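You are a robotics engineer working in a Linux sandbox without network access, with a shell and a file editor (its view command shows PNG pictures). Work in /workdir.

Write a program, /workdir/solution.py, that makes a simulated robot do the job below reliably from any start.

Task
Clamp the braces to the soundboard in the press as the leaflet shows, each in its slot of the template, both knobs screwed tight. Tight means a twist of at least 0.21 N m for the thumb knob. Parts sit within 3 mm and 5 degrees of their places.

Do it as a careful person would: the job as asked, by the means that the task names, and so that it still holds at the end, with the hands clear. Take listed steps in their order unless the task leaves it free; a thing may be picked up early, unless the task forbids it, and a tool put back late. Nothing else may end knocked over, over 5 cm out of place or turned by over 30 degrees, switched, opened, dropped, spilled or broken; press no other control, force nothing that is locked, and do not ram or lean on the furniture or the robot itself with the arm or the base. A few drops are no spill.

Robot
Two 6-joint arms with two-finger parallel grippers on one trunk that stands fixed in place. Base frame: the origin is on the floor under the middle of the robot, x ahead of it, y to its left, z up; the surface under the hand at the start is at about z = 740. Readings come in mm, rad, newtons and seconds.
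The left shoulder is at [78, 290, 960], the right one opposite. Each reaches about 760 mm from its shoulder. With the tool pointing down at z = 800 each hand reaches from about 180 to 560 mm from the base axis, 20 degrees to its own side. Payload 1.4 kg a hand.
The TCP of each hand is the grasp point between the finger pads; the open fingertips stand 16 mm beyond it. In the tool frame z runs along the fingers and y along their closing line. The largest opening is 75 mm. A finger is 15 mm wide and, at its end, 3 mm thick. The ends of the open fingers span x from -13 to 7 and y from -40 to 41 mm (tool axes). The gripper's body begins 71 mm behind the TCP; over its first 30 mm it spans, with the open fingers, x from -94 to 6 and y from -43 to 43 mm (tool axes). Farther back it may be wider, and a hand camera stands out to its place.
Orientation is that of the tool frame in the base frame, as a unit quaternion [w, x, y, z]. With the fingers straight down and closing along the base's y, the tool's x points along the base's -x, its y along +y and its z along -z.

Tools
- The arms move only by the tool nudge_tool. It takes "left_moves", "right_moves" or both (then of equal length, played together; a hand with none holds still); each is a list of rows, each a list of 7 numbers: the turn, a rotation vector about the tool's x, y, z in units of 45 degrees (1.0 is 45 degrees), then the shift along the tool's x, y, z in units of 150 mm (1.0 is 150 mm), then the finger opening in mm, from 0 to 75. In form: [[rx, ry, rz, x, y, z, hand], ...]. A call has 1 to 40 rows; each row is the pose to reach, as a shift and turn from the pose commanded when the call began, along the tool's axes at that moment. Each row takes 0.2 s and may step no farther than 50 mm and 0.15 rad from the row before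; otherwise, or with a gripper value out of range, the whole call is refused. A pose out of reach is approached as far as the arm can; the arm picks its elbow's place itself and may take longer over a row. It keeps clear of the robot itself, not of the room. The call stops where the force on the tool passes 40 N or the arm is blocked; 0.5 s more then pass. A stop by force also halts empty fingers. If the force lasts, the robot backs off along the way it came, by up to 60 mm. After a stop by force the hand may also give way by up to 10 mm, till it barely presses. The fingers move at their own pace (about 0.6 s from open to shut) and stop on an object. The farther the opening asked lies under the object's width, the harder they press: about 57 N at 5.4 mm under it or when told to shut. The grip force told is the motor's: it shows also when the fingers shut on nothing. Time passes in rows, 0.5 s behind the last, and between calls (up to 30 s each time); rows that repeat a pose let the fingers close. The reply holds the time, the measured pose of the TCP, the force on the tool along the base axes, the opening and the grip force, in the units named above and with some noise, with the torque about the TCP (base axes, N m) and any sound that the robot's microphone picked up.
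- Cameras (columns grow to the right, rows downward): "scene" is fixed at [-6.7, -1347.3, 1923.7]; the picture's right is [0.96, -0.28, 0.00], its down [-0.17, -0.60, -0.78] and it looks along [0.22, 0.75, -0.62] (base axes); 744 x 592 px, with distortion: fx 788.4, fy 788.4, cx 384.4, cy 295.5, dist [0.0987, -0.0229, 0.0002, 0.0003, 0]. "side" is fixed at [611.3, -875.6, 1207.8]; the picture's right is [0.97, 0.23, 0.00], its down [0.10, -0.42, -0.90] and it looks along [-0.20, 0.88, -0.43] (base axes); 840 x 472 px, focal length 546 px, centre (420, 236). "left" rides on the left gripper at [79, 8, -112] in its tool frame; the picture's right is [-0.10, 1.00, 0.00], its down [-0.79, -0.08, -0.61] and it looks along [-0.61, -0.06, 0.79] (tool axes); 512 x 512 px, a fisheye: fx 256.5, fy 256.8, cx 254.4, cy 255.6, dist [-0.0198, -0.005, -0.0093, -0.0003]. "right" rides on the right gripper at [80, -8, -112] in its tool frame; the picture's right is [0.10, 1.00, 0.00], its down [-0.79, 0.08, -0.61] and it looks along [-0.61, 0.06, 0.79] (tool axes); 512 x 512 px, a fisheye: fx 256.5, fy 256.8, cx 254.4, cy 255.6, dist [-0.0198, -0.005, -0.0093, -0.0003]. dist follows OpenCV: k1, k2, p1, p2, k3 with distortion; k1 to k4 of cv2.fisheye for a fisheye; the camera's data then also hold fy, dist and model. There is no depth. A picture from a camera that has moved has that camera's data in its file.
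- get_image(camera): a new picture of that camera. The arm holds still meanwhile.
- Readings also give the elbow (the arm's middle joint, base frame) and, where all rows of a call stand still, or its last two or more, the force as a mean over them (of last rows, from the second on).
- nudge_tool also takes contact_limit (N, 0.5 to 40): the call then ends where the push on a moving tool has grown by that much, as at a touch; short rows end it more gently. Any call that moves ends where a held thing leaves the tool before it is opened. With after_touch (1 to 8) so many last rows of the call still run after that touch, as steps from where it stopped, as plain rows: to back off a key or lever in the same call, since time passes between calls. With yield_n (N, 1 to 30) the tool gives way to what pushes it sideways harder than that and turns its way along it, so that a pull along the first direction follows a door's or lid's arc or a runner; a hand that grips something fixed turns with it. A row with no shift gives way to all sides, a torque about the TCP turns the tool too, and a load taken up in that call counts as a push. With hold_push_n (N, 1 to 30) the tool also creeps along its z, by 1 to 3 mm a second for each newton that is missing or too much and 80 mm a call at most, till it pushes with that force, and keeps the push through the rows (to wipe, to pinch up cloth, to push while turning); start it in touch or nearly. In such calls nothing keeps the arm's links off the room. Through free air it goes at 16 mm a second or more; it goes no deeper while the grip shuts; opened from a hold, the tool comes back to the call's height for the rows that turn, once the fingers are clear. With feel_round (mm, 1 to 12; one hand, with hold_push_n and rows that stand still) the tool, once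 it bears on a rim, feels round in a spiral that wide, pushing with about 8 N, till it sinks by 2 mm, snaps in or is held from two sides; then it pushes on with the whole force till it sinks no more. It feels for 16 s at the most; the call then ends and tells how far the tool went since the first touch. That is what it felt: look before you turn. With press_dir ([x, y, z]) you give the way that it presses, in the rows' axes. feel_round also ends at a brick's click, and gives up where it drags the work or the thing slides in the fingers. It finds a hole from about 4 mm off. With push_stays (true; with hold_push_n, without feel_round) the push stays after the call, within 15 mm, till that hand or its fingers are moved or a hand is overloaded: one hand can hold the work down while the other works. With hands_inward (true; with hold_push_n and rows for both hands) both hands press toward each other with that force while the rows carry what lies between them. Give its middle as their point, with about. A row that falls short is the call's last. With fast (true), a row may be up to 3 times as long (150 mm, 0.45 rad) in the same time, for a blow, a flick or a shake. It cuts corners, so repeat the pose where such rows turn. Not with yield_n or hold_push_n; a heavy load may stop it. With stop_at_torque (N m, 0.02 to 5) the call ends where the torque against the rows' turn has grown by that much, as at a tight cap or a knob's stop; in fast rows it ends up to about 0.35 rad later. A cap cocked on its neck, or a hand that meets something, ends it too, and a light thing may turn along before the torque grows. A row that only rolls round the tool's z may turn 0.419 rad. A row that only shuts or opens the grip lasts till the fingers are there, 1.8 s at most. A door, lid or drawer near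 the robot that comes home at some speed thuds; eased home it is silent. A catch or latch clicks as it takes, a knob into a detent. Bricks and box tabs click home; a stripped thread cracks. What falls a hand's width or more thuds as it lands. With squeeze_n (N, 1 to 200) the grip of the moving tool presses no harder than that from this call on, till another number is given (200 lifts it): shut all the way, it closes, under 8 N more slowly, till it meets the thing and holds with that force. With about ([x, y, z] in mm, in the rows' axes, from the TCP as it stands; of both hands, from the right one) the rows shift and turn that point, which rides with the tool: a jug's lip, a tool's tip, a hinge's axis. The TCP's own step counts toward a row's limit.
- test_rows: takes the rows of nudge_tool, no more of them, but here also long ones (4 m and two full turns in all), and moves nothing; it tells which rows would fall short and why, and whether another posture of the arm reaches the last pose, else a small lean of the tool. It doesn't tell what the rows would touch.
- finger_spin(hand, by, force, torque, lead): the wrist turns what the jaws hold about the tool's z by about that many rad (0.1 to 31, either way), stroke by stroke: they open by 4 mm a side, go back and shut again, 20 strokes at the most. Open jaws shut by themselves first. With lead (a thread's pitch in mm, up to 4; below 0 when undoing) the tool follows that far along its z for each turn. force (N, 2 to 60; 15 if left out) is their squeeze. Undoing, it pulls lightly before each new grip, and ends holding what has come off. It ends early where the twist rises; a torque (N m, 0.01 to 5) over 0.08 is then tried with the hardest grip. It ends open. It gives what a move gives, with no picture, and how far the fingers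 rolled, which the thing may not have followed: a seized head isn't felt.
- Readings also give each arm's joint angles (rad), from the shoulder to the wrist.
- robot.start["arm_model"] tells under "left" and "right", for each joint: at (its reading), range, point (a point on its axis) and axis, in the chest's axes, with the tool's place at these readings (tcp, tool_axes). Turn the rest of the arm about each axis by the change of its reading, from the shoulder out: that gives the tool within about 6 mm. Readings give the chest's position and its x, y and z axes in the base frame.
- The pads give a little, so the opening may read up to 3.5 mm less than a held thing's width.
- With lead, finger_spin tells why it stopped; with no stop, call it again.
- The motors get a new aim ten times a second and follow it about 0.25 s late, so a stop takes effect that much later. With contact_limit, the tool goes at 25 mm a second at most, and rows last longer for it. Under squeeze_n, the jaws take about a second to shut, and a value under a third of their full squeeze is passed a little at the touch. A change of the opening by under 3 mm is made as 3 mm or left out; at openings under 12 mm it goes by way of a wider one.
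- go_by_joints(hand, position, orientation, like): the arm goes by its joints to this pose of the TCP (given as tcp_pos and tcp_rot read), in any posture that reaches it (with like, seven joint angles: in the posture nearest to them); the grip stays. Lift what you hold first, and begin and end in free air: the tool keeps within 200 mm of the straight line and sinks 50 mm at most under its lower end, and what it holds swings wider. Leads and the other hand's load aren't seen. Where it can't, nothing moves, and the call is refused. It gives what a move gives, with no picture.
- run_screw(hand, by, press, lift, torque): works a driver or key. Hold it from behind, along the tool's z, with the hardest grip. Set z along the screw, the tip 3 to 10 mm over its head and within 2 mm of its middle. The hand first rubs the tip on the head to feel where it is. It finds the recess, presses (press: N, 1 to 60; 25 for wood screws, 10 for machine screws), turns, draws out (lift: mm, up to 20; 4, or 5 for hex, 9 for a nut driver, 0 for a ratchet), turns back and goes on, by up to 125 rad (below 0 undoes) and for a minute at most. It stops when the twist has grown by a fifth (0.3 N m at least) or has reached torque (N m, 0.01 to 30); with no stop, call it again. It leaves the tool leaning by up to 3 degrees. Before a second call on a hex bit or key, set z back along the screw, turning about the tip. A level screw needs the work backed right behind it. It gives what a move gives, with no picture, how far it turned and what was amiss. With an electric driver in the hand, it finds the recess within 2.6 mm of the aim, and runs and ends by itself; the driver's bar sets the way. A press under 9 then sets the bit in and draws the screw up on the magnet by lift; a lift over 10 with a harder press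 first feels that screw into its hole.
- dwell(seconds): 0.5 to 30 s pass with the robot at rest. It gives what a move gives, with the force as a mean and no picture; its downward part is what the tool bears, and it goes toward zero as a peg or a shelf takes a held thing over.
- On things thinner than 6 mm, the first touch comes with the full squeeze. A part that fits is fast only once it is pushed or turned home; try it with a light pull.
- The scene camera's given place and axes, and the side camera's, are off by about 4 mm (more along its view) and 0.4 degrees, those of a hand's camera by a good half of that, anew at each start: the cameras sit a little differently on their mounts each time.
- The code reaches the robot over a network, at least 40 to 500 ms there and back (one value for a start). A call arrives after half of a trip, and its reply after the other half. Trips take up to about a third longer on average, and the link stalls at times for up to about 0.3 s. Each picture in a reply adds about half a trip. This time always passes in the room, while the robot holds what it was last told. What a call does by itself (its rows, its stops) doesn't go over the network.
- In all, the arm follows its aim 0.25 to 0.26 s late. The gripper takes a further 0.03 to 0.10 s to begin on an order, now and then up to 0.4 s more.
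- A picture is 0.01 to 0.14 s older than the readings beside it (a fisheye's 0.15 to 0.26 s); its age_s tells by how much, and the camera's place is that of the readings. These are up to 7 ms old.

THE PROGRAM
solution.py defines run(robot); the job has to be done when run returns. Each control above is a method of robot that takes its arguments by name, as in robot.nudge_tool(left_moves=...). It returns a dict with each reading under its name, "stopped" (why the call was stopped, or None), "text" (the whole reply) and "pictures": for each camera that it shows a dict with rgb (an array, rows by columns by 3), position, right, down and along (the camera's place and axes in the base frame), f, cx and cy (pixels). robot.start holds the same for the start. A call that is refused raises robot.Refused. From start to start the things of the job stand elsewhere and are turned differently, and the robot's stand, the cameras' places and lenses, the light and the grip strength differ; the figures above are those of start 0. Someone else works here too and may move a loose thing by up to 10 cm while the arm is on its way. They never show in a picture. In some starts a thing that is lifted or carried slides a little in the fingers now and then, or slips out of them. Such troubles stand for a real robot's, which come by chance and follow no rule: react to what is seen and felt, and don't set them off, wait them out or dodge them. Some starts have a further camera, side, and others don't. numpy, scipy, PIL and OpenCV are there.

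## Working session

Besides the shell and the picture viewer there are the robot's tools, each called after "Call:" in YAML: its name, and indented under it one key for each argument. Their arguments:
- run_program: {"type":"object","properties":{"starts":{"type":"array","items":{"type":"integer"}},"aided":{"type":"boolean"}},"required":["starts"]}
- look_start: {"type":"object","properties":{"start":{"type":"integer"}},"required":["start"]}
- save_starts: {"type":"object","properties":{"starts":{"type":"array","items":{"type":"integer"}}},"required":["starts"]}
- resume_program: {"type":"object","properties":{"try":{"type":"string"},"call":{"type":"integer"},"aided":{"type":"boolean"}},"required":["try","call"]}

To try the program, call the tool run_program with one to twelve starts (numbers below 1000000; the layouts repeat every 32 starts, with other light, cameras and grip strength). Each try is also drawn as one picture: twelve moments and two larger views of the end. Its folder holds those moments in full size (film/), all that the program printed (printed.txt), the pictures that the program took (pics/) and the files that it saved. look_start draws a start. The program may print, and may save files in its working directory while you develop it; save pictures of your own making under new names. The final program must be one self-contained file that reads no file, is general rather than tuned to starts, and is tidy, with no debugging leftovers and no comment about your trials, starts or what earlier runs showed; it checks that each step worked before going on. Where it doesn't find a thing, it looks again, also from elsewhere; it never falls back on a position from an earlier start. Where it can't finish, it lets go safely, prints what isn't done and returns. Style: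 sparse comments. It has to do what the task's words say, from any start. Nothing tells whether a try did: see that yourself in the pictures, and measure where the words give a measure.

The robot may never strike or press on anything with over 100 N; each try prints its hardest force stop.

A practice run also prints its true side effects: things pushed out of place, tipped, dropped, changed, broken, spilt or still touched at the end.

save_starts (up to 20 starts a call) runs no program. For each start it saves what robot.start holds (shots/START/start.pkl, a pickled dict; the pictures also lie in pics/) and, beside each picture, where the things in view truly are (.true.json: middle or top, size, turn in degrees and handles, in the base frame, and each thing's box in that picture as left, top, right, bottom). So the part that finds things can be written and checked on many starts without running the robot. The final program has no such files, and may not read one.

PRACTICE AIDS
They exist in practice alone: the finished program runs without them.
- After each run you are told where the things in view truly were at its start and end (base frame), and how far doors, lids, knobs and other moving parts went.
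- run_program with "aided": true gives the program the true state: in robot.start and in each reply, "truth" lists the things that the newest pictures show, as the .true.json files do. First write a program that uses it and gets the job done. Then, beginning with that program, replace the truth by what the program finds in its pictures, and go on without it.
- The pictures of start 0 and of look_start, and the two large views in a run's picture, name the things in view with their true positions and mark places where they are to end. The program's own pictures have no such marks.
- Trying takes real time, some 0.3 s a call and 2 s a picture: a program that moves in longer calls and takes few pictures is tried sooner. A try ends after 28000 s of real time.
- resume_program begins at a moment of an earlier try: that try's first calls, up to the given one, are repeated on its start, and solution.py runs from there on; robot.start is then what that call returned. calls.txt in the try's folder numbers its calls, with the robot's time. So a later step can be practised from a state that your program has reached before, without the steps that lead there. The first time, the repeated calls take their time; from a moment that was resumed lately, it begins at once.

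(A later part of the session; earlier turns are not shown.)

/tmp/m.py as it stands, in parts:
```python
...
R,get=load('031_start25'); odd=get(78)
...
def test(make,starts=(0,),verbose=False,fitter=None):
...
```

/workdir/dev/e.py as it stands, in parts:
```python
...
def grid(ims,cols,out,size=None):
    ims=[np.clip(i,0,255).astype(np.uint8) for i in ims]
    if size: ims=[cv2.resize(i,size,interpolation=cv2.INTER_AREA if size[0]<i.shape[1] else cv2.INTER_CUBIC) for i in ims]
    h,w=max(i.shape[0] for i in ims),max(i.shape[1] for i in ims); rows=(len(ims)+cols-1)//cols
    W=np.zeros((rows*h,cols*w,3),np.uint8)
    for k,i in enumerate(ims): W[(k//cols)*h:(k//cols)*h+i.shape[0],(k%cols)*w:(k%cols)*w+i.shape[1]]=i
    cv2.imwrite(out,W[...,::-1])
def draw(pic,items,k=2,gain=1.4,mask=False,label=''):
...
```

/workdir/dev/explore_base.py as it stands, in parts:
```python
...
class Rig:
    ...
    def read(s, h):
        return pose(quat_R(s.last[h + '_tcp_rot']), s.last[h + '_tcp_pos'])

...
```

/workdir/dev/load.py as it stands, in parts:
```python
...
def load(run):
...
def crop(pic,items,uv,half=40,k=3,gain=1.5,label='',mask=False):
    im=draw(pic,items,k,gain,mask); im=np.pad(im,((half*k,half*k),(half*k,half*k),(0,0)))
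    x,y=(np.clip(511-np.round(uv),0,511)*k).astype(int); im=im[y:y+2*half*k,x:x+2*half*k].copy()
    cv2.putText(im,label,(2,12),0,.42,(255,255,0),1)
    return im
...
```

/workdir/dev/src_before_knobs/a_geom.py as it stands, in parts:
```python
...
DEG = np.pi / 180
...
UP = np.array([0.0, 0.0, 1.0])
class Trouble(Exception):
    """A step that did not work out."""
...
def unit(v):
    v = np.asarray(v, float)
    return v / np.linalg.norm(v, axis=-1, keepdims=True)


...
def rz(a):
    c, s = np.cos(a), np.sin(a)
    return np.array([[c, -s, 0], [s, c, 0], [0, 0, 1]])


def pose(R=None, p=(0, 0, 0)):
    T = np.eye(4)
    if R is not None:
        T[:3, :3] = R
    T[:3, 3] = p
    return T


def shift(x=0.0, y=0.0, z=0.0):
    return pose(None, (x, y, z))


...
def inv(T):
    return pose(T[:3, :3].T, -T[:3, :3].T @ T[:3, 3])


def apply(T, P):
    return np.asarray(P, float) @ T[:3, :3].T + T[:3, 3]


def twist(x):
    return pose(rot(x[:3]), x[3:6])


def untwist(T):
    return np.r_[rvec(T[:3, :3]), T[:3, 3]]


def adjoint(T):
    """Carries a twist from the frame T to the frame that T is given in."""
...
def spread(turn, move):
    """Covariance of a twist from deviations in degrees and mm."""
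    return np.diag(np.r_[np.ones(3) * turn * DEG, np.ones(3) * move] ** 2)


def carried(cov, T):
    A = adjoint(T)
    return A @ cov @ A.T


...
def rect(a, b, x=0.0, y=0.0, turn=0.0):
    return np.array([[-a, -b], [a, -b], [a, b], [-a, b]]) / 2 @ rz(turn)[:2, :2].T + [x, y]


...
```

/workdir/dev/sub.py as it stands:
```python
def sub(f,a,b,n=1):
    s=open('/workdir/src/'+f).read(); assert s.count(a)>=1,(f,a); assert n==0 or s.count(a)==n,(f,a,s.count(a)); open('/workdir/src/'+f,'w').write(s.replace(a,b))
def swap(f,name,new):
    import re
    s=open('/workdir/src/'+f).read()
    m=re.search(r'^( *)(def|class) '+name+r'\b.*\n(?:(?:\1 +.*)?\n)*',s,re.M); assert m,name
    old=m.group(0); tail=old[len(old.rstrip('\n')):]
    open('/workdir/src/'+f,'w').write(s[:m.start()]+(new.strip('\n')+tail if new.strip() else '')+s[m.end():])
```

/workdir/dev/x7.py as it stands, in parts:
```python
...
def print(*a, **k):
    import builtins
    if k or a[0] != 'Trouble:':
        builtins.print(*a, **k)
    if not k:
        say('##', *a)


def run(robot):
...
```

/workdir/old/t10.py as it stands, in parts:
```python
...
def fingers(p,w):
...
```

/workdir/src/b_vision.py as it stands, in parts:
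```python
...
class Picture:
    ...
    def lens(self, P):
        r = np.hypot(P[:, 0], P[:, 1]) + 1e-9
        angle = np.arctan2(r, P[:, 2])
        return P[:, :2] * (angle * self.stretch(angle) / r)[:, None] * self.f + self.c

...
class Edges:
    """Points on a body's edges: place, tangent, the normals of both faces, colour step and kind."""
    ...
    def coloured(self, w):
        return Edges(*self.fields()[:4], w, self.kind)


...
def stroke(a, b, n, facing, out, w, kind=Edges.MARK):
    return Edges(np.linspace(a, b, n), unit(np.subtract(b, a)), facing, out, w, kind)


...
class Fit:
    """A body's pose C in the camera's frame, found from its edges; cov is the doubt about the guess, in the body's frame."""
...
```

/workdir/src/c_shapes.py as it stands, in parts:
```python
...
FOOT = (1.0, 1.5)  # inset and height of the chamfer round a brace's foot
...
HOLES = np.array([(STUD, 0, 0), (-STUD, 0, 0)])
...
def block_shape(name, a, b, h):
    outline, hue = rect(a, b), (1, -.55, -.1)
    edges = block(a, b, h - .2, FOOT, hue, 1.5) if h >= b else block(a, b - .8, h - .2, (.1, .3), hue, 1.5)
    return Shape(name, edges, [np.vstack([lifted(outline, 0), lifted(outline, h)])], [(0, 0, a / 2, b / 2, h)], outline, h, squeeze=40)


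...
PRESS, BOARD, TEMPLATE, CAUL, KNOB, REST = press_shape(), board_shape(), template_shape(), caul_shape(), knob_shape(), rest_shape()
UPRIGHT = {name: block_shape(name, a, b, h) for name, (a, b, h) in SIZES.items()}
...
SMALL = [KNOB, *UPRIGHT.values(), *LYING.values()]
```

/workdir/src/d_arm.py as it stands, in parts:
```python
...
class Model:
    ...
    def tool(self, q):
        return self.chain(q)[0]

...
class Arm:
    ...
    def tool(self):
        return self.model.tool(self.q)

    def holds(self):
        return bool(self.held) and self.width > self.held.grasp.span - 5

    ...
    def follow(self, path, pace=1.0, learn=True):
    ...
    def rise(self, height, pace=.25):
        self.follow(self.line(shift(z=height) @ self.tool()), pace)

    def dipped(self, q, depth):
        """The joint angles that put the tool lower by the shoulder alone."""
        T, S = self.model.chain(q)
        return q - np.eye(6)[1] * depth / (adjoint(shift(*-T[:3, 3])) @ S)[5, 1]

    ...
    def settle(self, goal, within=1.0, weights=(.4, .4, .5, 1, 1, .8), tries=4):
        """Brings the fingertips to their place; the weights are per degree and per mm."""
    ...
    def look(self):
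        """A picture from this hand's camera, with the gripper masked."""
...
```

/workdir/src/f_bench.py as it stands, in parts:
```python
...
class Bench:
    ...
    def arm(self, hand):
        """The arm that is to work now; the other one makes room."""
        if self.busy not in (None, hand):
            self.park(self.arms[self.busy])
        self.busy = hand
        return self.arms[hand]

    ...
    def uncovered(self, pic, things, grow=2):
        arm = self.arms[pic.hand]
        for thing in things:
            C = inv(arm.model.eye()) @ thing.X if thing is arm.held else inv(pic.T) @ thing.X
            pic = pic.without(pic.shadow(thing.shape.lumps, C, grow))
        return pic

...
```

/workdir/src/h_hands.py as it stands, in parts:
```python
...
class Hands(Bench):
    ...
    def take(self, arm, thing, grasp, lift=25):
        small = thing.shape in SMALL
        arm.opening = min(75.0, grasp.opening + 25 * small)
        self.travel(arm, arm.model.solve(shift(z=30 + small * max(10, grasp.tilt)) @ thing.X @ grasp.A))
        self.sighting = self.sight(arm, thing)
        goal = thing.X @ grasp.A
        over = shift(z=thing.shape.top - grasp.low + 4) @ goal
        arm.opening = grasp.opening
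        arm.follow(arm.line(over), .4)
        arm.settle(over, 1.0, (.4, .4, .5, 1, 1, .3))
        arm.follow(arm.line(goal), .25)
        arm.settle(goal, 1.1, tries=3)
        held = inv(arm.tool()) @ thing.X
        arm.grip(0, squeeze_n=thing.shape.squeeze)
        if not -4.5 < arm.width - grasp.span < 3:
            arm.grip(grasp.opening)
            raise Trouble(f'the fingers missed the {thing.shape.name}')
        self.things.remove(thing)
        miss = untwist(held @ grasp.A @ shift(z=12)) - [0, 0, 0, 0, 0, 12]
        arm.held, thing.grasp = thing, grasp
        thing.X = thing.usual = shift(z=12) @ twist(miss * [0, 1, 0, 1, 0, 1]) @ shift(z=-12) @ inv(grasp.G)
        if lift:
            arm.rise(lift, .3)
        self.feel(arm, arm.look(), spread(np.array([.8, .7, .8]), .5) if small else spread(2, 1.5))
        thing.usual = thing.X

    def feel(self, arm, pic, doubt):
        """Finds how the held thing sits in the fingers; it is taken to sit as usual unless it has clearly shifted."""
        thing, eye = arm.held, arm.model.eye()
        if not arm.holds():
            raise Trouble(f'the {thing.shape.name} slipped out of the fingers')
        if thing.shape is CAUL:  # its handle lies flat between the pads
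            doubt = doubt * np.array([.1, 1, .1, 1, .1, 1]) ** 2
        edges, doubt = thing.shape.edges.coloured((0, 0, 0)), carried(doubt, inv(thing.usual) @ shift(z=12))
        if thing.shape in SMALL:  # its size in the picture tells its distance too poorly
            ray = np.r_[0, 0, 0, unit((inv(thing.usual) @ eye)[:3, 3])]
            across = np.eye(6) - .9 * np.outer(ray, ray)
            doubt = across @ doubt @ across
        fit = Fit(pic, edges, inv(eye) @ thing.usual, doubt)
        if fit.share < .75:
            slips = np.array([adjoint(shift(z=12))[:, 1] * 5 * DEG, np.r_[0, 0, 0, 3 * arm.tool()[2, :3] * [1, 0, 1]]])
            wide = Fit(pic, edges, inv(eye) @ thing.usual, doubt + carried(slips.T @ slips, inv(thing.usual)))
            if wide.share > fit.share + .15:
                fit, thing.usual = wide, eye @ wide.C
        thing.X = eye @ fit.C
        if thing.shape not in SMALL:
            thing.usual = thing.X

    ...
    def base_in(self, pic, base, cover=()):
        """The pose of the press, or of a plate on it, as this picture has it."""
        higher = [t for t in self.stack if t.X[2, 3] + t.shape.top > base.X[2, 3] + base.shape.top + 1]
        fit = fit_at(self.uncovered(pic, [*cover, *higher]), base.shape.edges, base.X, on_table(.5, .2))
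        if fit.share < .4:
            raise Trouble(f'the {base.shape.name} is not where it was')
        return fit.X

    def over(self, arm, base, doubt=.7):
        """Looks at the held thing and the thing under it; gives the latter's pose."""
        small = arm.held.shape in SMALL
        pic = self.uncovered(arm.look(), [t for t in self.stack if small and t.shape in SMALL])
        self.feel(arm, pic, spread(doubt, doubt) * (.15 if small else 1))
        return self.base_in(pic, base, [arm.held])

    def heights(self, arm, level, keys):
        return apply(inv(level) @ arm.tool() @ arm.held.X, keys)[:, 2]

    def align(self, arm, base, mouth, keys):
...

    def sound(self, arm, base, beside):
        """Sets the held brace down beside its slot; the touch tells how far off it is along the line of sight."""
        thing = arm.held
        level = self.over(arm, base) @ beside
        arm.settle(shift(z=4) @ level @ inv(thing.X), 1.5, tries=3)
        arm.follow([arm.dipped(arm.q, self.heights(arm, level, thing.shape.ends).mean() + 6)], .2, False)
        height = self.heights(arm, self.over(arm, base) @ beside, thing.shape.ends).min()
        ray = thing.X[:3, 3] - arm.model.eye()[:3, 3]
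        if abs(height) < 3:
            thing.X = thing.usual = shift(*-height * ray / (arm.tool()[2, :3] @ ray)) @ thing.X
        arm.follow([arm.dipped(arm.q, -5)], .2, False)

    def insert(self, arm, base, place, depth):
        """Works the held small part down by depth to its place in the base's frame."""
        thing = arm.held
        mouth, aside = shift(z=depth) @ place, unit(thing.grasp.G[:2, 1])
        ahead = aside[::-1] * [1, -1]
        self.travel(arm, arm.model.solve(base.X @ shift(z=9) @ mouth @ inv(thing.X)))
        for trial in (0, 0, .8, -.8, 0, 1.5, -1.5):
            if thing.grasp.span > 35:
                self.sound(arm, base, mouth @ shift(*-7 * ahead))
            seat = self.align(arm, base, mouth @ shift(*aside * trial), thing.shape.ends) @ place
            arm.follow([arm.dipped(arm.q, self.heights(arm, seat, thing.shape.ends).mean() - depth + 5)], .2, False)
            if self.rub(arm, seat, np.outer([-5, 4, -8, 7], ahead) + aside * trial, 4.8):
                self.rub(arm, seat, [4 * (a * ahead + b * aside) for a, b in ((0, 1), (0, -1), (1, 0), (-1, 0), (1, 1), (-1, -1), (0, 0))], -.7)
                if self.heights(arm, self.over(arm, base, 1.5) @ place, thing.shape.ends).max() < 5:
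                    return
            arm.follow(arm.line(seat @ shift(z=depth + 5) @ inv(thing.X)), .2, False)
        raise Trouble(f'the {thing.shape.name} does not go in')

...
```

```bash
cd /workdir; cat > /tmp/a.py <<'E'
exec(open('/workdir/dev/sub.py').read())
swap('b_vision.py','block','''
def block(a, b, h, foot, w):
    """Edges of an upright block with a chamfer (inset, height) round its foot; its ends get as many points as its sides."""
    edges = [stroke((x, y, foot[1] + 1.2), (x, y, h - 1.5), max(2, int(h / 1.5) - 2), (np.sign(x), 0, 0), (0, np.sign(y), 0), w, Edges.OUTLINE)
             for x, y in rect(a, b)]
    for k, (length, across, step) in enumerate([(b, a, .7), (a, b, 5)] * 2):
        out, along = rz(k * np.pi / 2).T[:2]
        slope = unit(out * foot[1] - UP * foot[0])
        for inset, z, *faces, kind in ((foot[0], 0, -UP, slope, Edges.OUTLINE), (0, foot[1], slope, out, Edges.OUTLINE), (0, h, UP, out, Edges.MARK)):
            middle, half = out * (across / 2 - inset) + UP * z, along * (length / 2 - 1.2 - inset)
            edges.append(stroke(middle - half, middle + half, int(length / step), *faces, w, kind))
    return sum(edges[1:], edges[0])
''')
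sub('c_shapes.py',"block(a, b, h - .2, FOOT, hue, 1.5) if h >= b else block(a, b - .8, h - .2, (.1, .3), hue, 1.5)","block(a, b, h - .2, FOOT, hue) if h >= b else block(a, b - .8, h - .2, (.1, .3), hue)")
E
python3 /tmp/a.py
cat > /tmp/a.py <<'E'
exec(open('/tmp/m.py').read())
print([len(s.edges.P) for s in SMALL])
print(test(lambda a,b,h:block(a,b,h-.2,FOOT,hue)))
res={}
for s in S:
    shape=UPRIGHT.get(s['shape'],KNOB); f=s['sight'].meta['fits'][0]
    g=Fit(s['sight'],shape.edges,f['guess'],f['cov'])
    d=inv(s['Tg'])[:3,:3]@((s['sight'].T@g.C)-(s['sight'].T@f['C']))[:3,3]
    eye=s['first'].meta['eye']; X0=shift(d[0],0,d[2])@eye@s['first'].meta['fits'][0]['guess']
    def err(X):
        e=untwist(inv(s['Xh'])@X)/[DEG,DEG,DEG,1,1,1]
        if shape is KNOB: e[2]=0
        return e
    kind=('knob' if shape is KNOB else 'end' if s['span']>35 else 'side')
    res.setdefault((kind,'none'),[]).append(np.r_[err(X0),0])
    ray=np.r_[0,0,0,unit((inv(X0)@eye)[:3,3])]; A=np.eye(6)-.9*np.outer(ray,ray)
    for nm,dd,E in (('old',spread(np.array([.8,.7,.8]),.5),shape.edges.coloured((0,0,0))),('hue',spread(np.array([.8,.7,.8]),.5),shape.edges),('stiff',spread(np.array([.3,.3,.5]),.9),shape.edges.coloured((0,0,0))),('stiffhue',spread(np.array([.3,.3,.5]),.9),shape.edges)):
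        g=Fit(s['first'],E,inv(eye)@X0,A@carried(dd,inv(X0)@shift(z=12))@A)
        res.setdefault((kind,nm),[]).append(np.r_[err(eye@g.C),g.share])
for k,v in sorted(res.items()):
    v=np.array(v); print(k,len(v),'rms',np.sqrt((v[:,:6]**2).mean(0)),'max',np.abs(v[:,:6]).max(0).round(1),'z',v[:,5].mean().round(2),'share',v[:,6].mean().round(2),v[:,6].min().round(2))
E
python3 /tmp/a.py
```

```text
[215, 206, 170, 212, 240, 212]
 0.43±0.66 max 1.4 sh 0.96/0.81 |  0.52±0.97 max 2.3 sh 0.92/0.63 |  0.07±0.67 max 1.1 sh 0.90/0.71 | odd 741.3 0.73
('end', 'hue') 16 rms [5.93 0.33 0.28 0.65 1.42 0.71] max [14.8  0.7  0.7  1.2  3.3  1.4] z 0.5 share 0.66 0.22
('end', 'none') 16 rms [5.93 0.47 0.29 0.67 1.43 0.7 ] max [14.9  1.3  0.7  1.2  3.3  1.6] z 0.42 share 0.0 0.0
('end', 'old') 16 rms [5.88 0.34 0.26 0.55 1.37 0.7 ] max [14.7  0.7  0.7  0.9  3.3  1.4] z 0.42 share 0.79 0.58
('end', 'stiff') 16 rms [5.92 0.44 0.24 0.51 1.36 0.64] max [14.8  1.3  0.6  0.9  3.3  1.4] z 0.37 share 0.79 0.49
('end', 'stiffhue') 16 rms [5.93 0.4  0.28 0.69 1.41 0.74] max [14.9  1.1  0.7  1.4  3.3  1.4] z 0.52 share 0.66 0.22
('knob', 'hue') 11 rms [0.49 1.24 0.   0.66 1.28 0.69] max [1.2 3.3 0.  1.5 4.  1.2] z 0.28 share 0.67 0.0
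('knob', 'none') 11 rms [0.48 1.28 0.   0.66 1.26 0.8 ] max [1.1 3.4 0.  1.5 4.  1.2] z 0.39 share 0.0 0.0
('knob', 'old') 11 rms [0.46 1.28 0.   0.65 1.28 0.65] max [1.1 3.6 0.  1.5 4.  1.2] z 0.23 share 0.75 0.0
('knob', 'stiff') 11 rms [0.47 1.28 0.   0.64 1.43 0.54] max [1.1 3.4 0.  1.5 4.5 1. ] z 0.03 share 0.83 0.38
('knob', 'stiffhue') 11 rms [0.5  1.27 0.   0.61 1.44 0.44] max [1.2 3.4 0.  1.5 4.5 0.7] z -0.12 share 0.8 0.39
('side', 'hue') 46 rms [0.62 0.76 0.33 1.27 0.5  0.93] max [1.3 2.  1.  3.9 1.6 2.9] z 0.41 share 0.75 0.3
('side', 'none') 46 rms [0.68 0.64 0.39 1.26 0.61 0.89] max [1.8 1.6 1.  4.  1.9 2.4] z 0.32 share 0.0 0.0
('side', 'old') 46 rms [0.63 0.83 0.32 1.27 0.49 0.9 ] max [1.5 2.2 0.9 4.  1.9 2.9] z 0.39 share 0.83 0.23
('side', 'stiff') 46 rms [0.68 0.67 0.33 1.24 0.41 0.89] max [1.7 1.8 1.  4.  0.9 2.8] z 0.33 share 0.85 0.66
('side', 'stiffhue') 46 rms [0.68 0.65 0.35 1.25 0.47 0.99] max [1.7 1.6 1.  4.2 1.3 3.9] z 0.38 share 0.75 0.42
```

```bash
cd /workdir; cat > /tmp/a.py <<'E'
exec(open('/workdir/dev/sub.py').read())
sub('h_hands.py',"""        thing.X = thing.usual = shift(z=12) @ twist(miss * [0, 1, 0, 1, 0, 1]) @ shift(z=-12) @ inv(grasp.G)
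        if lift:
            arm.rise(lift, .3)
        self.feel(arm, arm.look(), spread(np.array([.8, .7, .8]), .5) if small else spread(2, 1.5))
        thing.usual = thing.X
""","""        thing.X = shift(z=12) @ twist(miss * [0, 1, 0, 1, 0, 1]) @ shift(z=-12) @ inv(grasp.G)
        if lift:
            arm.rise(lift, .3)
        self.feel(arm, arm.look(), spread(np.array([.3, .3, .5]), .9) if small else spread(2, 1.5))
""")
swap('h_hands.py','feel','''
    def feel(self, arm, pic, doubt):
        """Finds how the held thing sits in the fingers; doubt is about the fingertips, in the tool's axes."""
        thing, eye = arm.held, arm.model.eye()
        if not arm.holds():
            raise Trouble(f'the {thing.shape.name} slipped out of the fingers')
        if thing.shape is CAUL:  # its handle lies flat between the pads
            doubt = doubt * np.array([.1, 1, .1, 1, .1, 1]) ** 2
        edges, doubt = thing.shape.edges.coloured((0, 0, 0)), carried(doubt, inv(thing.X) @ shift(z=12))
        if thing.shape in SMALL:  # too little of it shows to tell its distance
            ray = np.r_[0, 0, 0, unit((inv(thing.X) @ eye)[:3, 3])]
            across = np.eye(6) - .9 * np.outer(ray, ray)
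            doubt = across @ doubt @ across
        fit = Fit(pic, edges, inv(eye) @ thing.X, doubt)
        if fit.share < .75 and thing.shape not in SMALL:
            slides = np.array([adjoint(shift(z=12))[:, 1] * 4 * DEG, np.r_[0, 0, 0, 3 * arm.tool()[2, :3] * [1, 0, 1]]])
            wide = Fit(pic, edges, inv(eye) @ thing.X, doubt + carried(slides.T @ slides, inv(thing.X)))
            fit = wide if wide.share > fit.share + .15 else fit
        thing.X = eye @ fit.C
''')
swap('h_hands.py','over','''
    def over(self, arm, base, doubt=.7):
        """Gives the pose of the thing under the held one. Plates are fitted anew; small parts would be lost against the clutter."""
        pic = arm.look()
        if arm.held.shape in SMALL and arm.holds():
            pic = self.uncovered(pic, [t for t in self.stack if t.shape in SMALL])
        else:
            self.feel(arm, pic, spread(doubt, doubt))
        return self.base_in(pic, base, [arm.held])
''')
swap('h_hands.py','sound','''
    def sound(self, arm, base, beside):
        """Sets the held brace down beside its slot; the touch tells where its foot is in the fingers."""
        thing = arm.held
        level = self.over(arm, base) @ beside
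        arm.settle(shift(z=4) @ level @ inv(thing.X), 1.2, tries=3)
        arm.follow([arm.dipped(arm.q, self.heights(arm, level, thing.shape.ends).mean() + 7)], .2, False)
        height = self.heights(arm, self.over(arm, base) @ beside, thing.shape.ends).mean()
        up, ray = arm.tool()[2, :3], unit(thing.X[:3, 3] - arm.model.eye()[:3, 3])
        way = ray * (ray @ up) + .5 * up
        thing.X = shift(*-height * way / (way @ up)) @ thing.X
        arm.follow([arm.dipped(arm.q, -5)], .2, False)
''')
sub('h_hands.py',"""        for trial in (0, 0, .8, -.8, 0, 1.5, -1.5):
            if thing.grasp.span > 35:
                self.sound(arm, base, mouth @ shift(*-7 * ahead))
""","""        for k, trial in enumerate((0, 0, .9, -.9, 1.6, -1.6)):
            if thing.shape is not KNOB and k % 2 == 0:
                self.sound(arm, base, mouth @ shift(y=6 * np.sign(apply(inv(place), (0, 60, 0))[1])))
""")
sub('h_hands.py',"""(-1, -1), (0, 0))], -.7)
                if self.heights(arm, self.over(arm, base, 1.5) @ place, thing.shape.ends).max() < 5:""","""(-1, -1), (0, 0))], .6)
                if self.heights(arm, self.over(arm, base) @ place, thing.shape.ends).mean() < (5 if thing.shape is KNOB else 2.6):""")
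E
python3 /tmp/a.py; grep -n usual src/*; grep -h "took.*lean [1-9]" runs/031*/log.txt | cut -c1-150;  f(){ awk "/$2/{p=1} p{print} /$3/{if(p)exit}" runs/031_start$1/log.txt | grep -v mend | cut -c1-${4:-200}; }; f 12 "done the caul" "done putting on the left" 170 | head -24
```

```text
[334s c195 p50] took @702,-429 lean 24 cross brace right tilt 40 [30.    0.   12.55] span 9.0 width 7.8 calls 10
[1052s c600 p174] took @640,-337 lean 16 cross brace right tilt 0 [-30.    0.    8.2] span 9.0 width 8.1 calls 8
[1781s c968 p250] took @701,-266 lean 24 fan brace right tilt 32 [ 0.    0.   12.15] span 7.0 width 5.9 calls 7
[564s c303 p80] took @733,-236 lean 24 fan brace right tilt 48 [-20.     0.    12.85] span 7.0 width 5.7 calls 8
[342s c214 p60] took @625,-589 lean 24 cross brace right tilt 40 [30.    0.   12.55] span 9.0 width 8.0 calls 8
[673s c405 p100] done the caul real 610
[682s c408 p101] scan [310.   0.] ['knob17@564,186 0.60']
[685s c410 p102] scan [330 250] ['knob17@504,400 0.67', 'knob17@563,182 0.62']
[689s c412 p103] scan [504. 400.] ['knob17@505,403 0.79', 'knob17@564,186 0.64']
[704s c422 p105] took @500,403 lean 0 knob left tilt 25 [0.   0.   9.93] span 30 width 28.2 calls 10
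[723s c435 p108]    keys [-2.17  0.15 14.06 -2.09  0.27 16.59] shares [0.2, 0.21, 0.96]
[739s c440 p108]    rub False [-2.   0.2 14.6]: [ 0.4 -0.2 10.4] [-0.1 -0.4  5.5] [0.1 0.1 5.5] [-0.7  0.4  5.7]
[744s c445 p110]    keys [-1.11 -0.16 11.74 -1.11  0.03 11.66] shares [0.19, 0.2, 0.96]
[759s c450 p110]    rub False [-0.5 -1.1  5.7]: [-0.3 -0.5  5.2] [-0.8 -0.3  5.6] [-0.4 -0.   5.5] [-0.9  0.   5.5]
[794s c476 p114]    keys [ 2.   -4.47 16.07  2.78 -4.84  8.19] shares [0.39, 0.41, 0.78]
[812s c481 p114]    rub False [ 2.6 -4.3  7.5]: [ 1.2 -2.1  6.2] [ 1.  -1.9  6.2] [ 1.2 -2.6  5.8] [ 0.8 -2.6  6.2]
[825s c491 p116]    keys [-0.6   0.48 12.12 -0.6   0.47 11.92] shares [0.31, 0.46, 0.81]
[841s c496 p116]    rub False [-0.2  0.2  7. ]: [-0.1  0.7  7.3] [-0.2  0.6  5.9] [-0.2 -0.1  6. ] [-0.5 -0.2  5.9]
[843s c498 p117]    keys [-0.92  0.09 13.61 -0.92  0.27 13.87] shares [0.37, 0.37, 0.79]
[859s c503 p117]    rub False [-0.4 -0.1  7.8]: [-0.5 -0.3  6.2] [-0.6  0.1  6.3] [-0.7 -0.6  6.2] [-0.6  0.2  6.3]
[884s c523 p121]    keys [-0.83 -0.2  14.03 -0.83 -0.25 14.59] shares [0.27, 0.32, 0.82]
[901s c528 p121]    rub False [0.3 0.1 6.9]: [-0.4 -0.6  5.9] [-0.6 -0.1  5.9] [-0.4 -0.6  5.8] [-0.3  0.6  6. ]
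[928s c549 p125]    keys [-0.71  0.45 13.55 -0.71  0.31 13.59] shares [0.3, 0.27, 0.79]
[945s c554 p125]    rub False [-0.  -0.2  6. ]: [ 0.  -0.5  6.1] [-0.5 -0.1  6.2] [-0.3 -0.6  6. ] [-0.2  0.3  6. ]
[947s c555 p125] ## Trouble: the knob does not go in
[967s c566 p125] put [  0.     0.    -2.72 504.87 403.5  740.75]
[969s c568 p126] scan [505. 403.] ['knob17@513,404 0.78', 'knob17@564,186 0.69']
[969s c568 p126] again knob [  0.     0.    -2.72 504.87 403.5  740.75] [([485, 413, 748], 34, 0), ([543, 199, 748], 21, 0)]
[972s c570 p127] scan [513. 404.] ['knob17@514,405 0.80']
```

```bash
cd /workdir; sed -i 's/@ beside, thing.shape.ends).mean()$/@ beside, thing.shape.ends).min()/' src/h_hands.py; grep -n "beside, thing" src/h_hands.py; cat > /tmp/a.py <<'E'
exec(open('/workdir/dev/load.py').read())
R,get=load('031_start12'); ims=[]
for i in (104,105,106,108,109,125):
    pic=get(i); F=pic.meta['fits']
    if i<=105: uv=pic.lens(F[0]['C'][None,:3,3])[0]
    ims.append(crop(pic,[(KNOB.edges[::2].coloured((0,0,0)),F[0]['C'])],uv+[0,-10],50,4,2.2,f"{i} {F[0]['share']:.2f}"))
grid(ims,3,'/tmp/v.png')
E
python3 /tmp/a.py
```

```text
179:        height = self.heights(arm, self.over(arm, base) @ beside, thing.shape.ends).min()
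```

View /tmp/v.png

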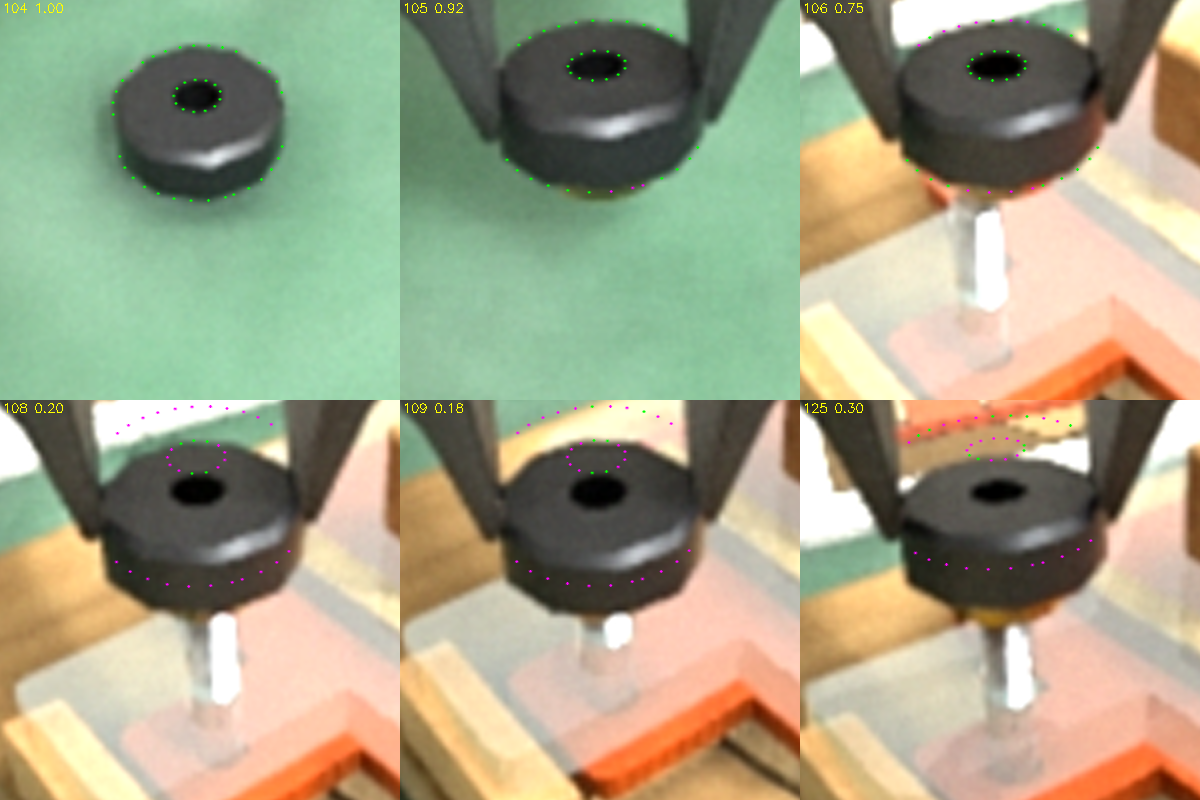

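```bash
cd /workdir; cat > /tmp/a.py <<'E'
exec(open('/workdir/dev/load.py').read())
import re
from multiprocessing import Pool
def one(run):
    R,get=load(run); L=open(f'runs/{run}/log.txt').read().split('\n'); out=[]; n=0
    for l in L:
        m=re.match(r'\[(\d+)s c(\d+) p(\d+)\] took .*(cross brace|fan brace|tail block|knob|caul|template|soundboard)',l)
        if not m: continue
        shape={**UPRIGHT,'knob':KNOB,'caul':CAUL,'template':TEMPLATE,'soundboard':BOARD}[m[4]]; p=int(m[3]); E=shape.edges.coloured((0,0,0))
        first=R['pics'][p]; X=first['eye']@first['fits'][0]['guess']; small=shape in SMALL
        if small and first['fits'][0]['top']<10: continue
        for i in range(p,min(p+25,len(R['pics']))):
            if abs(R['pics'][i]['width']-first['width'])>2 or not R['pics'][i]['fits']: break
            pic=get(i); eye=pic.meta['eye']; up=(pic.T@inv(eye))[2,:3]; n+=1
            d=(spread(np.array([.3,.3,.5]),.9) if small else spread(2,1.5)) if i==p else spread(.2,.4) if small else spread(.8,.8)
            if shape is CAUL: d=d*np.array([.1,1,.1,1,.1,1])**2
            d=carried(d,inv(X)@shift(z=12))
            if small:
                ray=np.r_[0,0,0,unit((inv(X)@eye)[:3,3])]; A=np.eye(6)-.9*np.outer(ray,ray); d=A@d@A
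            fits=[Fit(pic,E,inv(eye)@shift(*-up*[1,0,1]*drop)@X,d) for drop in (0,2,4,6)]
            b=max(fits,key=lambda f:f.share)
            if b.share>fits[0].share+.1 and b.share>.55 or fits[0].share<.3: out.append(f'{run[9:]} {m[4]} {i}(+{i-p}) {[round(f.share,2) for f in fits]} {((eye@b.C)[:3,3]-X[:3,3])@up:.1f}')
            if b.share>max(.7,fits[0].share+.2): X=eye@b.C; out[-1]+=' TAKEN'
            elif i==p or not small: X=eye@fits[0].C
    return out,n
with Pool(8) as P:
    res=P.map(one,[r[5:] for r in sorted(glob.glob('runs/031*'))])
print('\n'.join(l for o,n in res for l in o[:9])); print(sum(n for o,n in res))
E
nproc; time python3 /tmp/a.py
```

```text
2
10 soundboard 17(+1) [0.45, 0.58, 0.63, 0.53] -3.4
10 tail block 84(+0) [0.82, 0.94, 0.38, 0.34] -1.3
11 soundboard 19(+1) [0.71, 0.84, 0.37, 0.3] -1.0
11 soundboard 20(+2) [0.72, 0.84, 0.26, 0.3] -1.4
11 soundboard 22(+4) [0.72, 0.83, 0.32, 0.28] -1.3
12 knob 107(+2) [0.08, 0.37, 0.81, 0.11] -3.9 TAKEN
13 soundboard 19(+1) [0.8, 0.93, 0.92, 0.35] -0.7
13 soundboard 20(+2) [0.82, 0.93, 0.89, 0.36] -0.9
13 soundboard 24(+6) [0.8, 0.93, 0.9, 0.36] -0.7
13 soundboard 75(+1) [0.81, 0.93, 0.9, 0.39] -0.6
13 soundboard 79(+5) [0.81, 0.91, 0.89, 0.32] -0.6
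13 soundboard 80(+6) [0.8, 0.96, 0.92, 0.35] -0.7
13 soundboard 82(+8) [0.7, 0.95, 0.92, 0.37] -0.6 TAKEN
13 soundboard 98(+24) [0.51, 0.62, 0.45, 0.33] -3.1
13 fan brace 241(+0) [0.49, 0.65, 0.17, 0.22] -1.1
16 knob 166(+1) [0.24, 0.63, 0.31, 0.23] -1.4
16 knob 167(+2) [0.22, 0.7, 0.25, 0.34] -1.5
16 knob 168(+3) [0.22, 0.71, 0.22, 0.39] -1.6 TAKEN
19 soundboard 19(+1) [0.87, 0.98, 0.56, 0.32] -0.3
19 soundboard 32(+14) [0.82, 0.76, 0.94, 0.36] -2.3
2 cross brace 36(+0) [0.76, 0.76, 0.79, 0.87] -5.5
2 cross brace 40(+4) [0.8, 0.79, 0.87, 0.91] -5.8
2 cross brace 41(+5) [0.71, 0.72, 0.75, 0.88] -5.7
20 fan brace 70(+0) [0.53, 0.82, 0.78, 0.36] -2.1 TAKEN
25 soundboard 19(+1) [0.84, 0.96, 0.46, 0.29] -0.3
25 soundboard 22(+4) [0.84, 0.97, 0.48, 0.32] -0.5
25 fan brace 80(+1) [0.44, 0.72, 0.73, 0.71] -4.0 TAKEN
25 caul 145(+3) [0.13, 0.1, 0.35, 0.41] -7.2
25 caul 146(+4) [0.14, 0.18, 0.11, 0.35] -8.2
25 caul 147(+5) [0.15, 0.19, 0.17, 0.37] -8.5
25 caul 148(+6) [0.15, 0.17, 0.17, 0.16] -4.0
25 caul 149(+7) [0.17, 0.2, 0.17, 0.16] -2.3
25 caul 150(+8) [0.18, 0.18, 0.2, 0.23] -6.3
4 soundboard 19(+1) [0.85, 0.97, 0.58, 0.25] 0.3
4 soundboard 20(+2) [0.83, 0.95, 0.45, 0.24] 0.3
4 soundboard 21(+3) [0.83, 0.95, 0.5, 0.27] 0.2
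4 fan brace 127(+7) [0.28, 0.11, 0.17, 0.04] 0.1
4 fan brace 177(+8) [0.39, 0.42, 0.56, 0.35] -4.2
4 fan brace 178(+9) [0.39, 0.39, 0.64, 0.54] -4.6
4 fan brace 182(+13) [0.44, 0.31, 0.44, 0.58] -6.1
4 fan brace 188(+19) [0.52, 0.74, 0.47, 0.35] -2.4 TAKEN
4 fan brace 218(+5) [0.5, 0.54, 0.64, 0.26] -4.0
5 soundboard 25(+7) [0.88, 0.98, 0.99, 0.24] -0.3
5 soundboard 26(+8) [0.86, 0.97, 0.71, 0.22] -0.2
5 tail block 114(+0) [0.77, 0.89, 0.71, 0.24] -1.6
1083
real	0m16.170s
user	0m27.668s
sys	0m2.216s
```

```bash
cd /workdir; cat > /tmp/a.py <<'E'
exec(open('/workdir/dev/sub.py').read())
swap('h_hands.py','feel','''
    def feel(self, arm, pic, doubt):
        """Finds how the held thing sits in the fingers, where it may have slid down; doubt is about the fingertips, in the tool's axes."""
        thing, eye, small = arm.held, arm.model.eye(), arm.held.shape in SMALL
        if not arm.holds():
            raise Trouble(f'the {thing.shape.name} slipped out of the fingers')
        if thing.shape is CAUL:  # its handle lies flat between the pads
            doubt = doubt * np.array([.1, 1, .1, 1, .1, 1]) ** 2
        edges, doubt = thing.shape.edges.coloured((0, 0, 0)), carried(doubt, inv(thing.X) @ shift(z=12))
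        if small:  # too little of it shows to tell its distance
            ray = np.r_[0, 0, 0, unit((inv(thing.X) @ eye)[:3, 3])]
            across = np.eye(6) - .9 * np.outer(ray, ray)
            doubt = across @ doubt @ across
        down = -arm.tool()[2, :3] * [1, 0, 1]
        fits = [Fit(pic, edges, inv(eye) @ shift(*down * drop) @ thing.X, doubt) for drop in (0, 2, 4, 6)]
        best = max(fits, key=lambda f: f.share)
        if best.share > max(.72, fits[0].share + (.3 if small else .08)):
            thing.X = eye @ best.C
        elif not (small and thing.felt):
            thing.X = eye @ fits[0].C
        thing.felt = True
''')
swap('h_hands.py','over','''
    def over(self, arm, base, doubt=.7):
        """Looks at the held thing and the thing under it; gives the latter's pose."""
        small = arm.held.shape in SMALL
        pic = self.uncovered(arm.look(), [t for t in self.stack if small and t.shape in SMALL])
        self.feel(arm, pic, spread(.2, .4) if small else spread(doubt, doubt))
        return self.base_in(pic, base, [arm.held])
''')
sub('h_hands.py',"arm.held, thing.grasp = thing, grasp","arm.held, thing.grasp, thing.felt = thing, grasp, False")
E
python3 /tmp/a.py;  f(){ awk "/$2/{p=1} p{print} /$3/{if(p)exit}" runs/031_start$1/log.txt | grep -v mend | cut -c1-${4:-200}; }; f 13 "took" "does not go" 150 | head -22; f 13 "took.*caul" "not where" 150 | head -12; grep -E "took|done|put|##" runs/031_start13/log.txt | cut -c1-110 | sed -n '3,12p;28,44p'
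```

```text
[93s c48 p16] took @538,305 lean 0 soundboard left tilt 20 [36.11 36.92 -2.91] span 30.6 width 31.6 calls 10
[104s c54 p16] put [  0.     0.     0.03 474.25 265.32 764.  ]
[116s c61 p18] took @563,292 lean 0 soundboard left tilt 35 [91.96 16.73 -1.99] span 52.0 width 51.7 calls 7
[142s c77 p22]    keys [-0.56 -1.95  4.95 -0.53 -1.    0.7 ] shares [0.83, 0.87]
[144s c79 p23]    keys [-1.31  2.24  4.25 -1.23 -2.79 -0.1 ] shares [0.84, 0.9]
[152s c81 p23]    rub False [-1.3 -0.3  2.1]: [ 2.  -1.9  1.1] [-1.8 -2.8  0.1]
[152s c82 p24]    keys [ 0.17 -1.94  0.86  0.19 -4.51 -1.25] shares [0.84, 0.87]
[170s c95 p27]    keys [-0.7  -1.71  6.33 -0.69 -1.08  3.58] shares [0.86, 0.91]
[172s c97 p28]    keys [-1.24 -1.82  0.88 -1.24 -1.39  0.78] shares [0.86, 0.9]
[180s c99 p28]    rub False [-1.2 -1.6  0.8]: [ 1.  -4.6  2.1] [-3.7 -4.1  3.3]
[180s c100 p29]    keys [-2.44 -4.3   2.7  -2.44 -5.67  3.25] shares [0.86, 0.88]
[194s c111 p32]    keys [-0.5  -1.04  6.41 -0.48  0.17  3.47] shares [0.87, 0.91]
[197s c113 p33]    keys [-1.07 -1.37  1.03 -1.07 -1.08  0.57] shares [0.86, 0.9]
[204s c115 p33]    rub False [-1.1 -1.2  0.8]: [ 1.8 -3.1  2.2] [-2.2 -1.6  1.2]
[204s c116 p34]    keys [-0.89 -1.05  1.7  -0.88 -2.63  0.37] shares [0.83, 0.9]
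[219s c127 p37]    keys [-0.83 -1.95  4.67 -0.82 -1.1   2.  ] shares [0.87, 0.91]
[221s c129 p38]    keys [-1.68 -2.87  1.95 -1.67 -1.91  0.52] shares [0.84, 0.88]
[229s c131 p38]    rub False [-1.7 -2.4  1.2]: [ 0.9 -3.7  2.1] [-3.1 -4.4  1.6]
[229s c132 p39]    keys [-2.36 -3.93  1.07 -2.35 -6.23  0.91] shares [0.87, 0.87]
[245s c144 p42]    keys [-0.67 -1.29  5.99 -0.64 -0.58  2.32] shares [0.86, 0.9]
[247s c146 p43]    keys [-1.23 -1.46  0.74 -1.23 -1.81  0.67] shares [0.86, 0.88]
[255s c148 p43]    rub False [-1.2 -1.6  0.7]: [ 1.6 -3.3  2. ] [-2.4 -2.6  0.6]
[1939s c1050 p268] took @387,-64 lean 0 caul right tilt 50 [-20.     0.    19.12] span 22 width 21.7 calls 8
[1966s c1065 p271] ## Trouble: the press is not where it was
[93s c48 p16] took @538,305 lean 0 soundboard left tilt 20 [36.11 36.92 -2.91] span 30.6 width 31.6 calls 10
[104s c54 p16] put [  0.     0.     0.03 474.25 265.32 764.  ]
[116s c61 p18] took @563,292 lean 0 soundboard left tilt 35 [91.96 16.73 -1.99] span 52.0 width 51.7 calls 7
[374s c229 p71] ## Trouble: the soundboard does not go onto the studs
[395s c238 p71] put [  0.     0.     0.03 474.25 265.32 764.  ]
[414s c249 p74] took @564,288 lean 0 soundboard left tilt 35 [91.96 16.73 -1.99] span 52.0 width 51.9 calls 9
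[698s c428 p129] ## Trouble: the soundboard does not go onto the studs
[721s c439 p129] put [  0.01  -0.     0.   472.32 264.52 764.23]
[742s c451 p132] took @561,288 lean 0 soundboard left tilt 35 [91.96 16.73 -1.99] span 52.0 width 51.4 calls 1
[817s c483 p145] done the soundboard real 717
[1707s c934 p241] took @711,-435 lean 0 fan brace right tilt 45 [ 0.    0.   13.45] span 68.0 width 67.0 calls
[1764s c959 p247] done fan brace 2 real 1638
[1781s c968 p250] took @701,-266 lean 24 fan brace right tilt 32 [ 0.    0.   12.15] span 7.0 width 5.9 calls 
[1796s c975 p250] put [  -0.     -0.     -2.09  356.   -248.    740.  ]
[1808s c984 p252] took @352,-260 lean 0 fan brace right tilt 30 [10.    0.   12.73] span 7.0 width 5.9 calls 9
[1858s c1009 p258] done fan brace 3 real 1714
[1877s c1020 p261] took @350,-484 lean 0 tail block right tilt 25 [ 6.    0.   12.43] span 16.0 width 14.8 cal
[1925s c1042 p266] done tail block 1 real 1785
[1939s c1050 p268] took @387,-64 lean 0 caul right tilt 50 [-20.     0.    19.12] span 22 width 21.7 calls 8
[1966s c1065 p271] ## Trouble: the press is not where it was
[1983s c1074 p271] put [  0.     0.     1.57 388.13 -31.69 740.  ]
[2007s c1088 p274] took @391,-58 lean 0 caul right tilt 50 [20.    0.   19.12] span 22 width 21.7 calls 12
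[2068s c1121 p282] ## Trouble: the press is not where it was
[2086s c1130 p282] put [  0.04  -0.    -1.58 394.47 -27.06 739.1 ]
[2108s c1143 p285] took @397,-61 lean 0 caul right tilt 50 [20.    0.   19.12] span 22 width 21.7 calls 11
[2282s c1246 p307] ## Trouble: the press is not where it was
[2303s c1257 p307] put [  0.03  -0.    -1.6  399.07 -28.94 738.83]
```

```bash
cd /workdir; cat > /tmp/a.py <<'E'
exec(open('/workdir/dev/load.py').read())
R,get=load('031_start13'); E=BOARD.edges.coloured((0,0,0)); ims=[]
for i in (27,32,140,141,142,143):
    pic=get(i); eye=pic.meta['eye']; F=pic.meta['fits']; C=F[0]['C']; P=F[-1]['C']; up=(pic.T@inv(eye))[2,:3]
    print(i,round(F[0]['share'],2),(apply(inv(P)@C,HOLES)-HOLES).ravel())
    for drop in (2,4):
        f=Fit(pic,E,inv(eye)@shift(*-up*[1,0,1]*drop)@eye@C,F[0]['cov']); print('    ',round(f.share,2),(apply(inv(P)@f.C,HOLES)-HOLES).ravel())
        if i==27 and drop==2: ims+=[draw(pic,[(E,C)],3,1.2)[500:1200,100:1500],draw(pic,[(E,f.C)],3,1.2)[500:1200,100:1500]]
grid(ims,1,'/tmp/v.png')
for s in R['sends']:
    if s['call'] in (96,112,128,145): print(s['call'],((s['q']-s['q0'])/DEG).round(2),((s['aims'][-2]-s['q0'])/DEG).round(2))
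E
python3 /tmp/a.py
```

```text
27 0.86 [-0.7  -1.71 51.33 -0.69 -1.08 48.58]
     0.86 [-0.66 -1.96 51.13 -0.64 -1.4  48.54]
     0.51 [-0.06 -1.42 47.42 -0.05 -2.78 48.6 ]
32 0.87 [-0.5  -1.04 51.41 -0.48  0.17 48.47]
     0.84 [-0.44 -1.42 51.11 -0.42 -0.31 48.44]
     0.53 [ 0.31 -0.84 47.65  0.31 -1.54 48.55]
140 0.97 [-1.15  0.21 25.49 -1.15  0.84 25.51]
     0.97 [-1.16  0.14 25.45 -1.15  0.75 25.49]
     0.97 [-1.15  0.08 25.41 -1.15  0.69 25.48]
141 0.97 [-1.37  0.19 25.53 -1.37  0.81 25.29]
     0.97 [-1.37  0.14 25.49 -1.37  0.73 25.27]
     0.97 [-1.38  0.06 25.45 -1.38  0.63 25.24]
142 0.97 [-1.23  0.1  25.47 -1.23  0.56 25.53]
     0.96 [-1.23  0.02 25.43 -1.23  0.46 25.5 ]
     0.96 [-1.23 -0.04 25.4  -1.23  0.41 25.49]
143 0.95 [-1.27  0.2  25.49 -1.27  0.63 25.39]
     0.95 [-1.26  0.14 25.45 -1.26  0.55 25.38]
     0.94 [-1.25  0.09 25.41 -1.25  0.47 25.37]
96 [ 0.    0.64 -0.1  -0.39 -0.17  0.11] [-0.03  2.59 -0.14 -0.44  0.13  0.11]
112 [ 0.1   0.61 -0.04 -0.4  -0.07  0.12] [-0.03  2.59 -0.14 -0.35  0.09  0.13]
128 [-0.02  0.41 -0.   -0.52 -0.11  0.11] [-0.03  2.41 -0.14 -0.35  0.11  0.07]
145 [-0.05  0.51 -0.01 -0.29 -0.17  0.06] [-0.03  2.51 -0.14 -0.32  0.09  0.08]
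```

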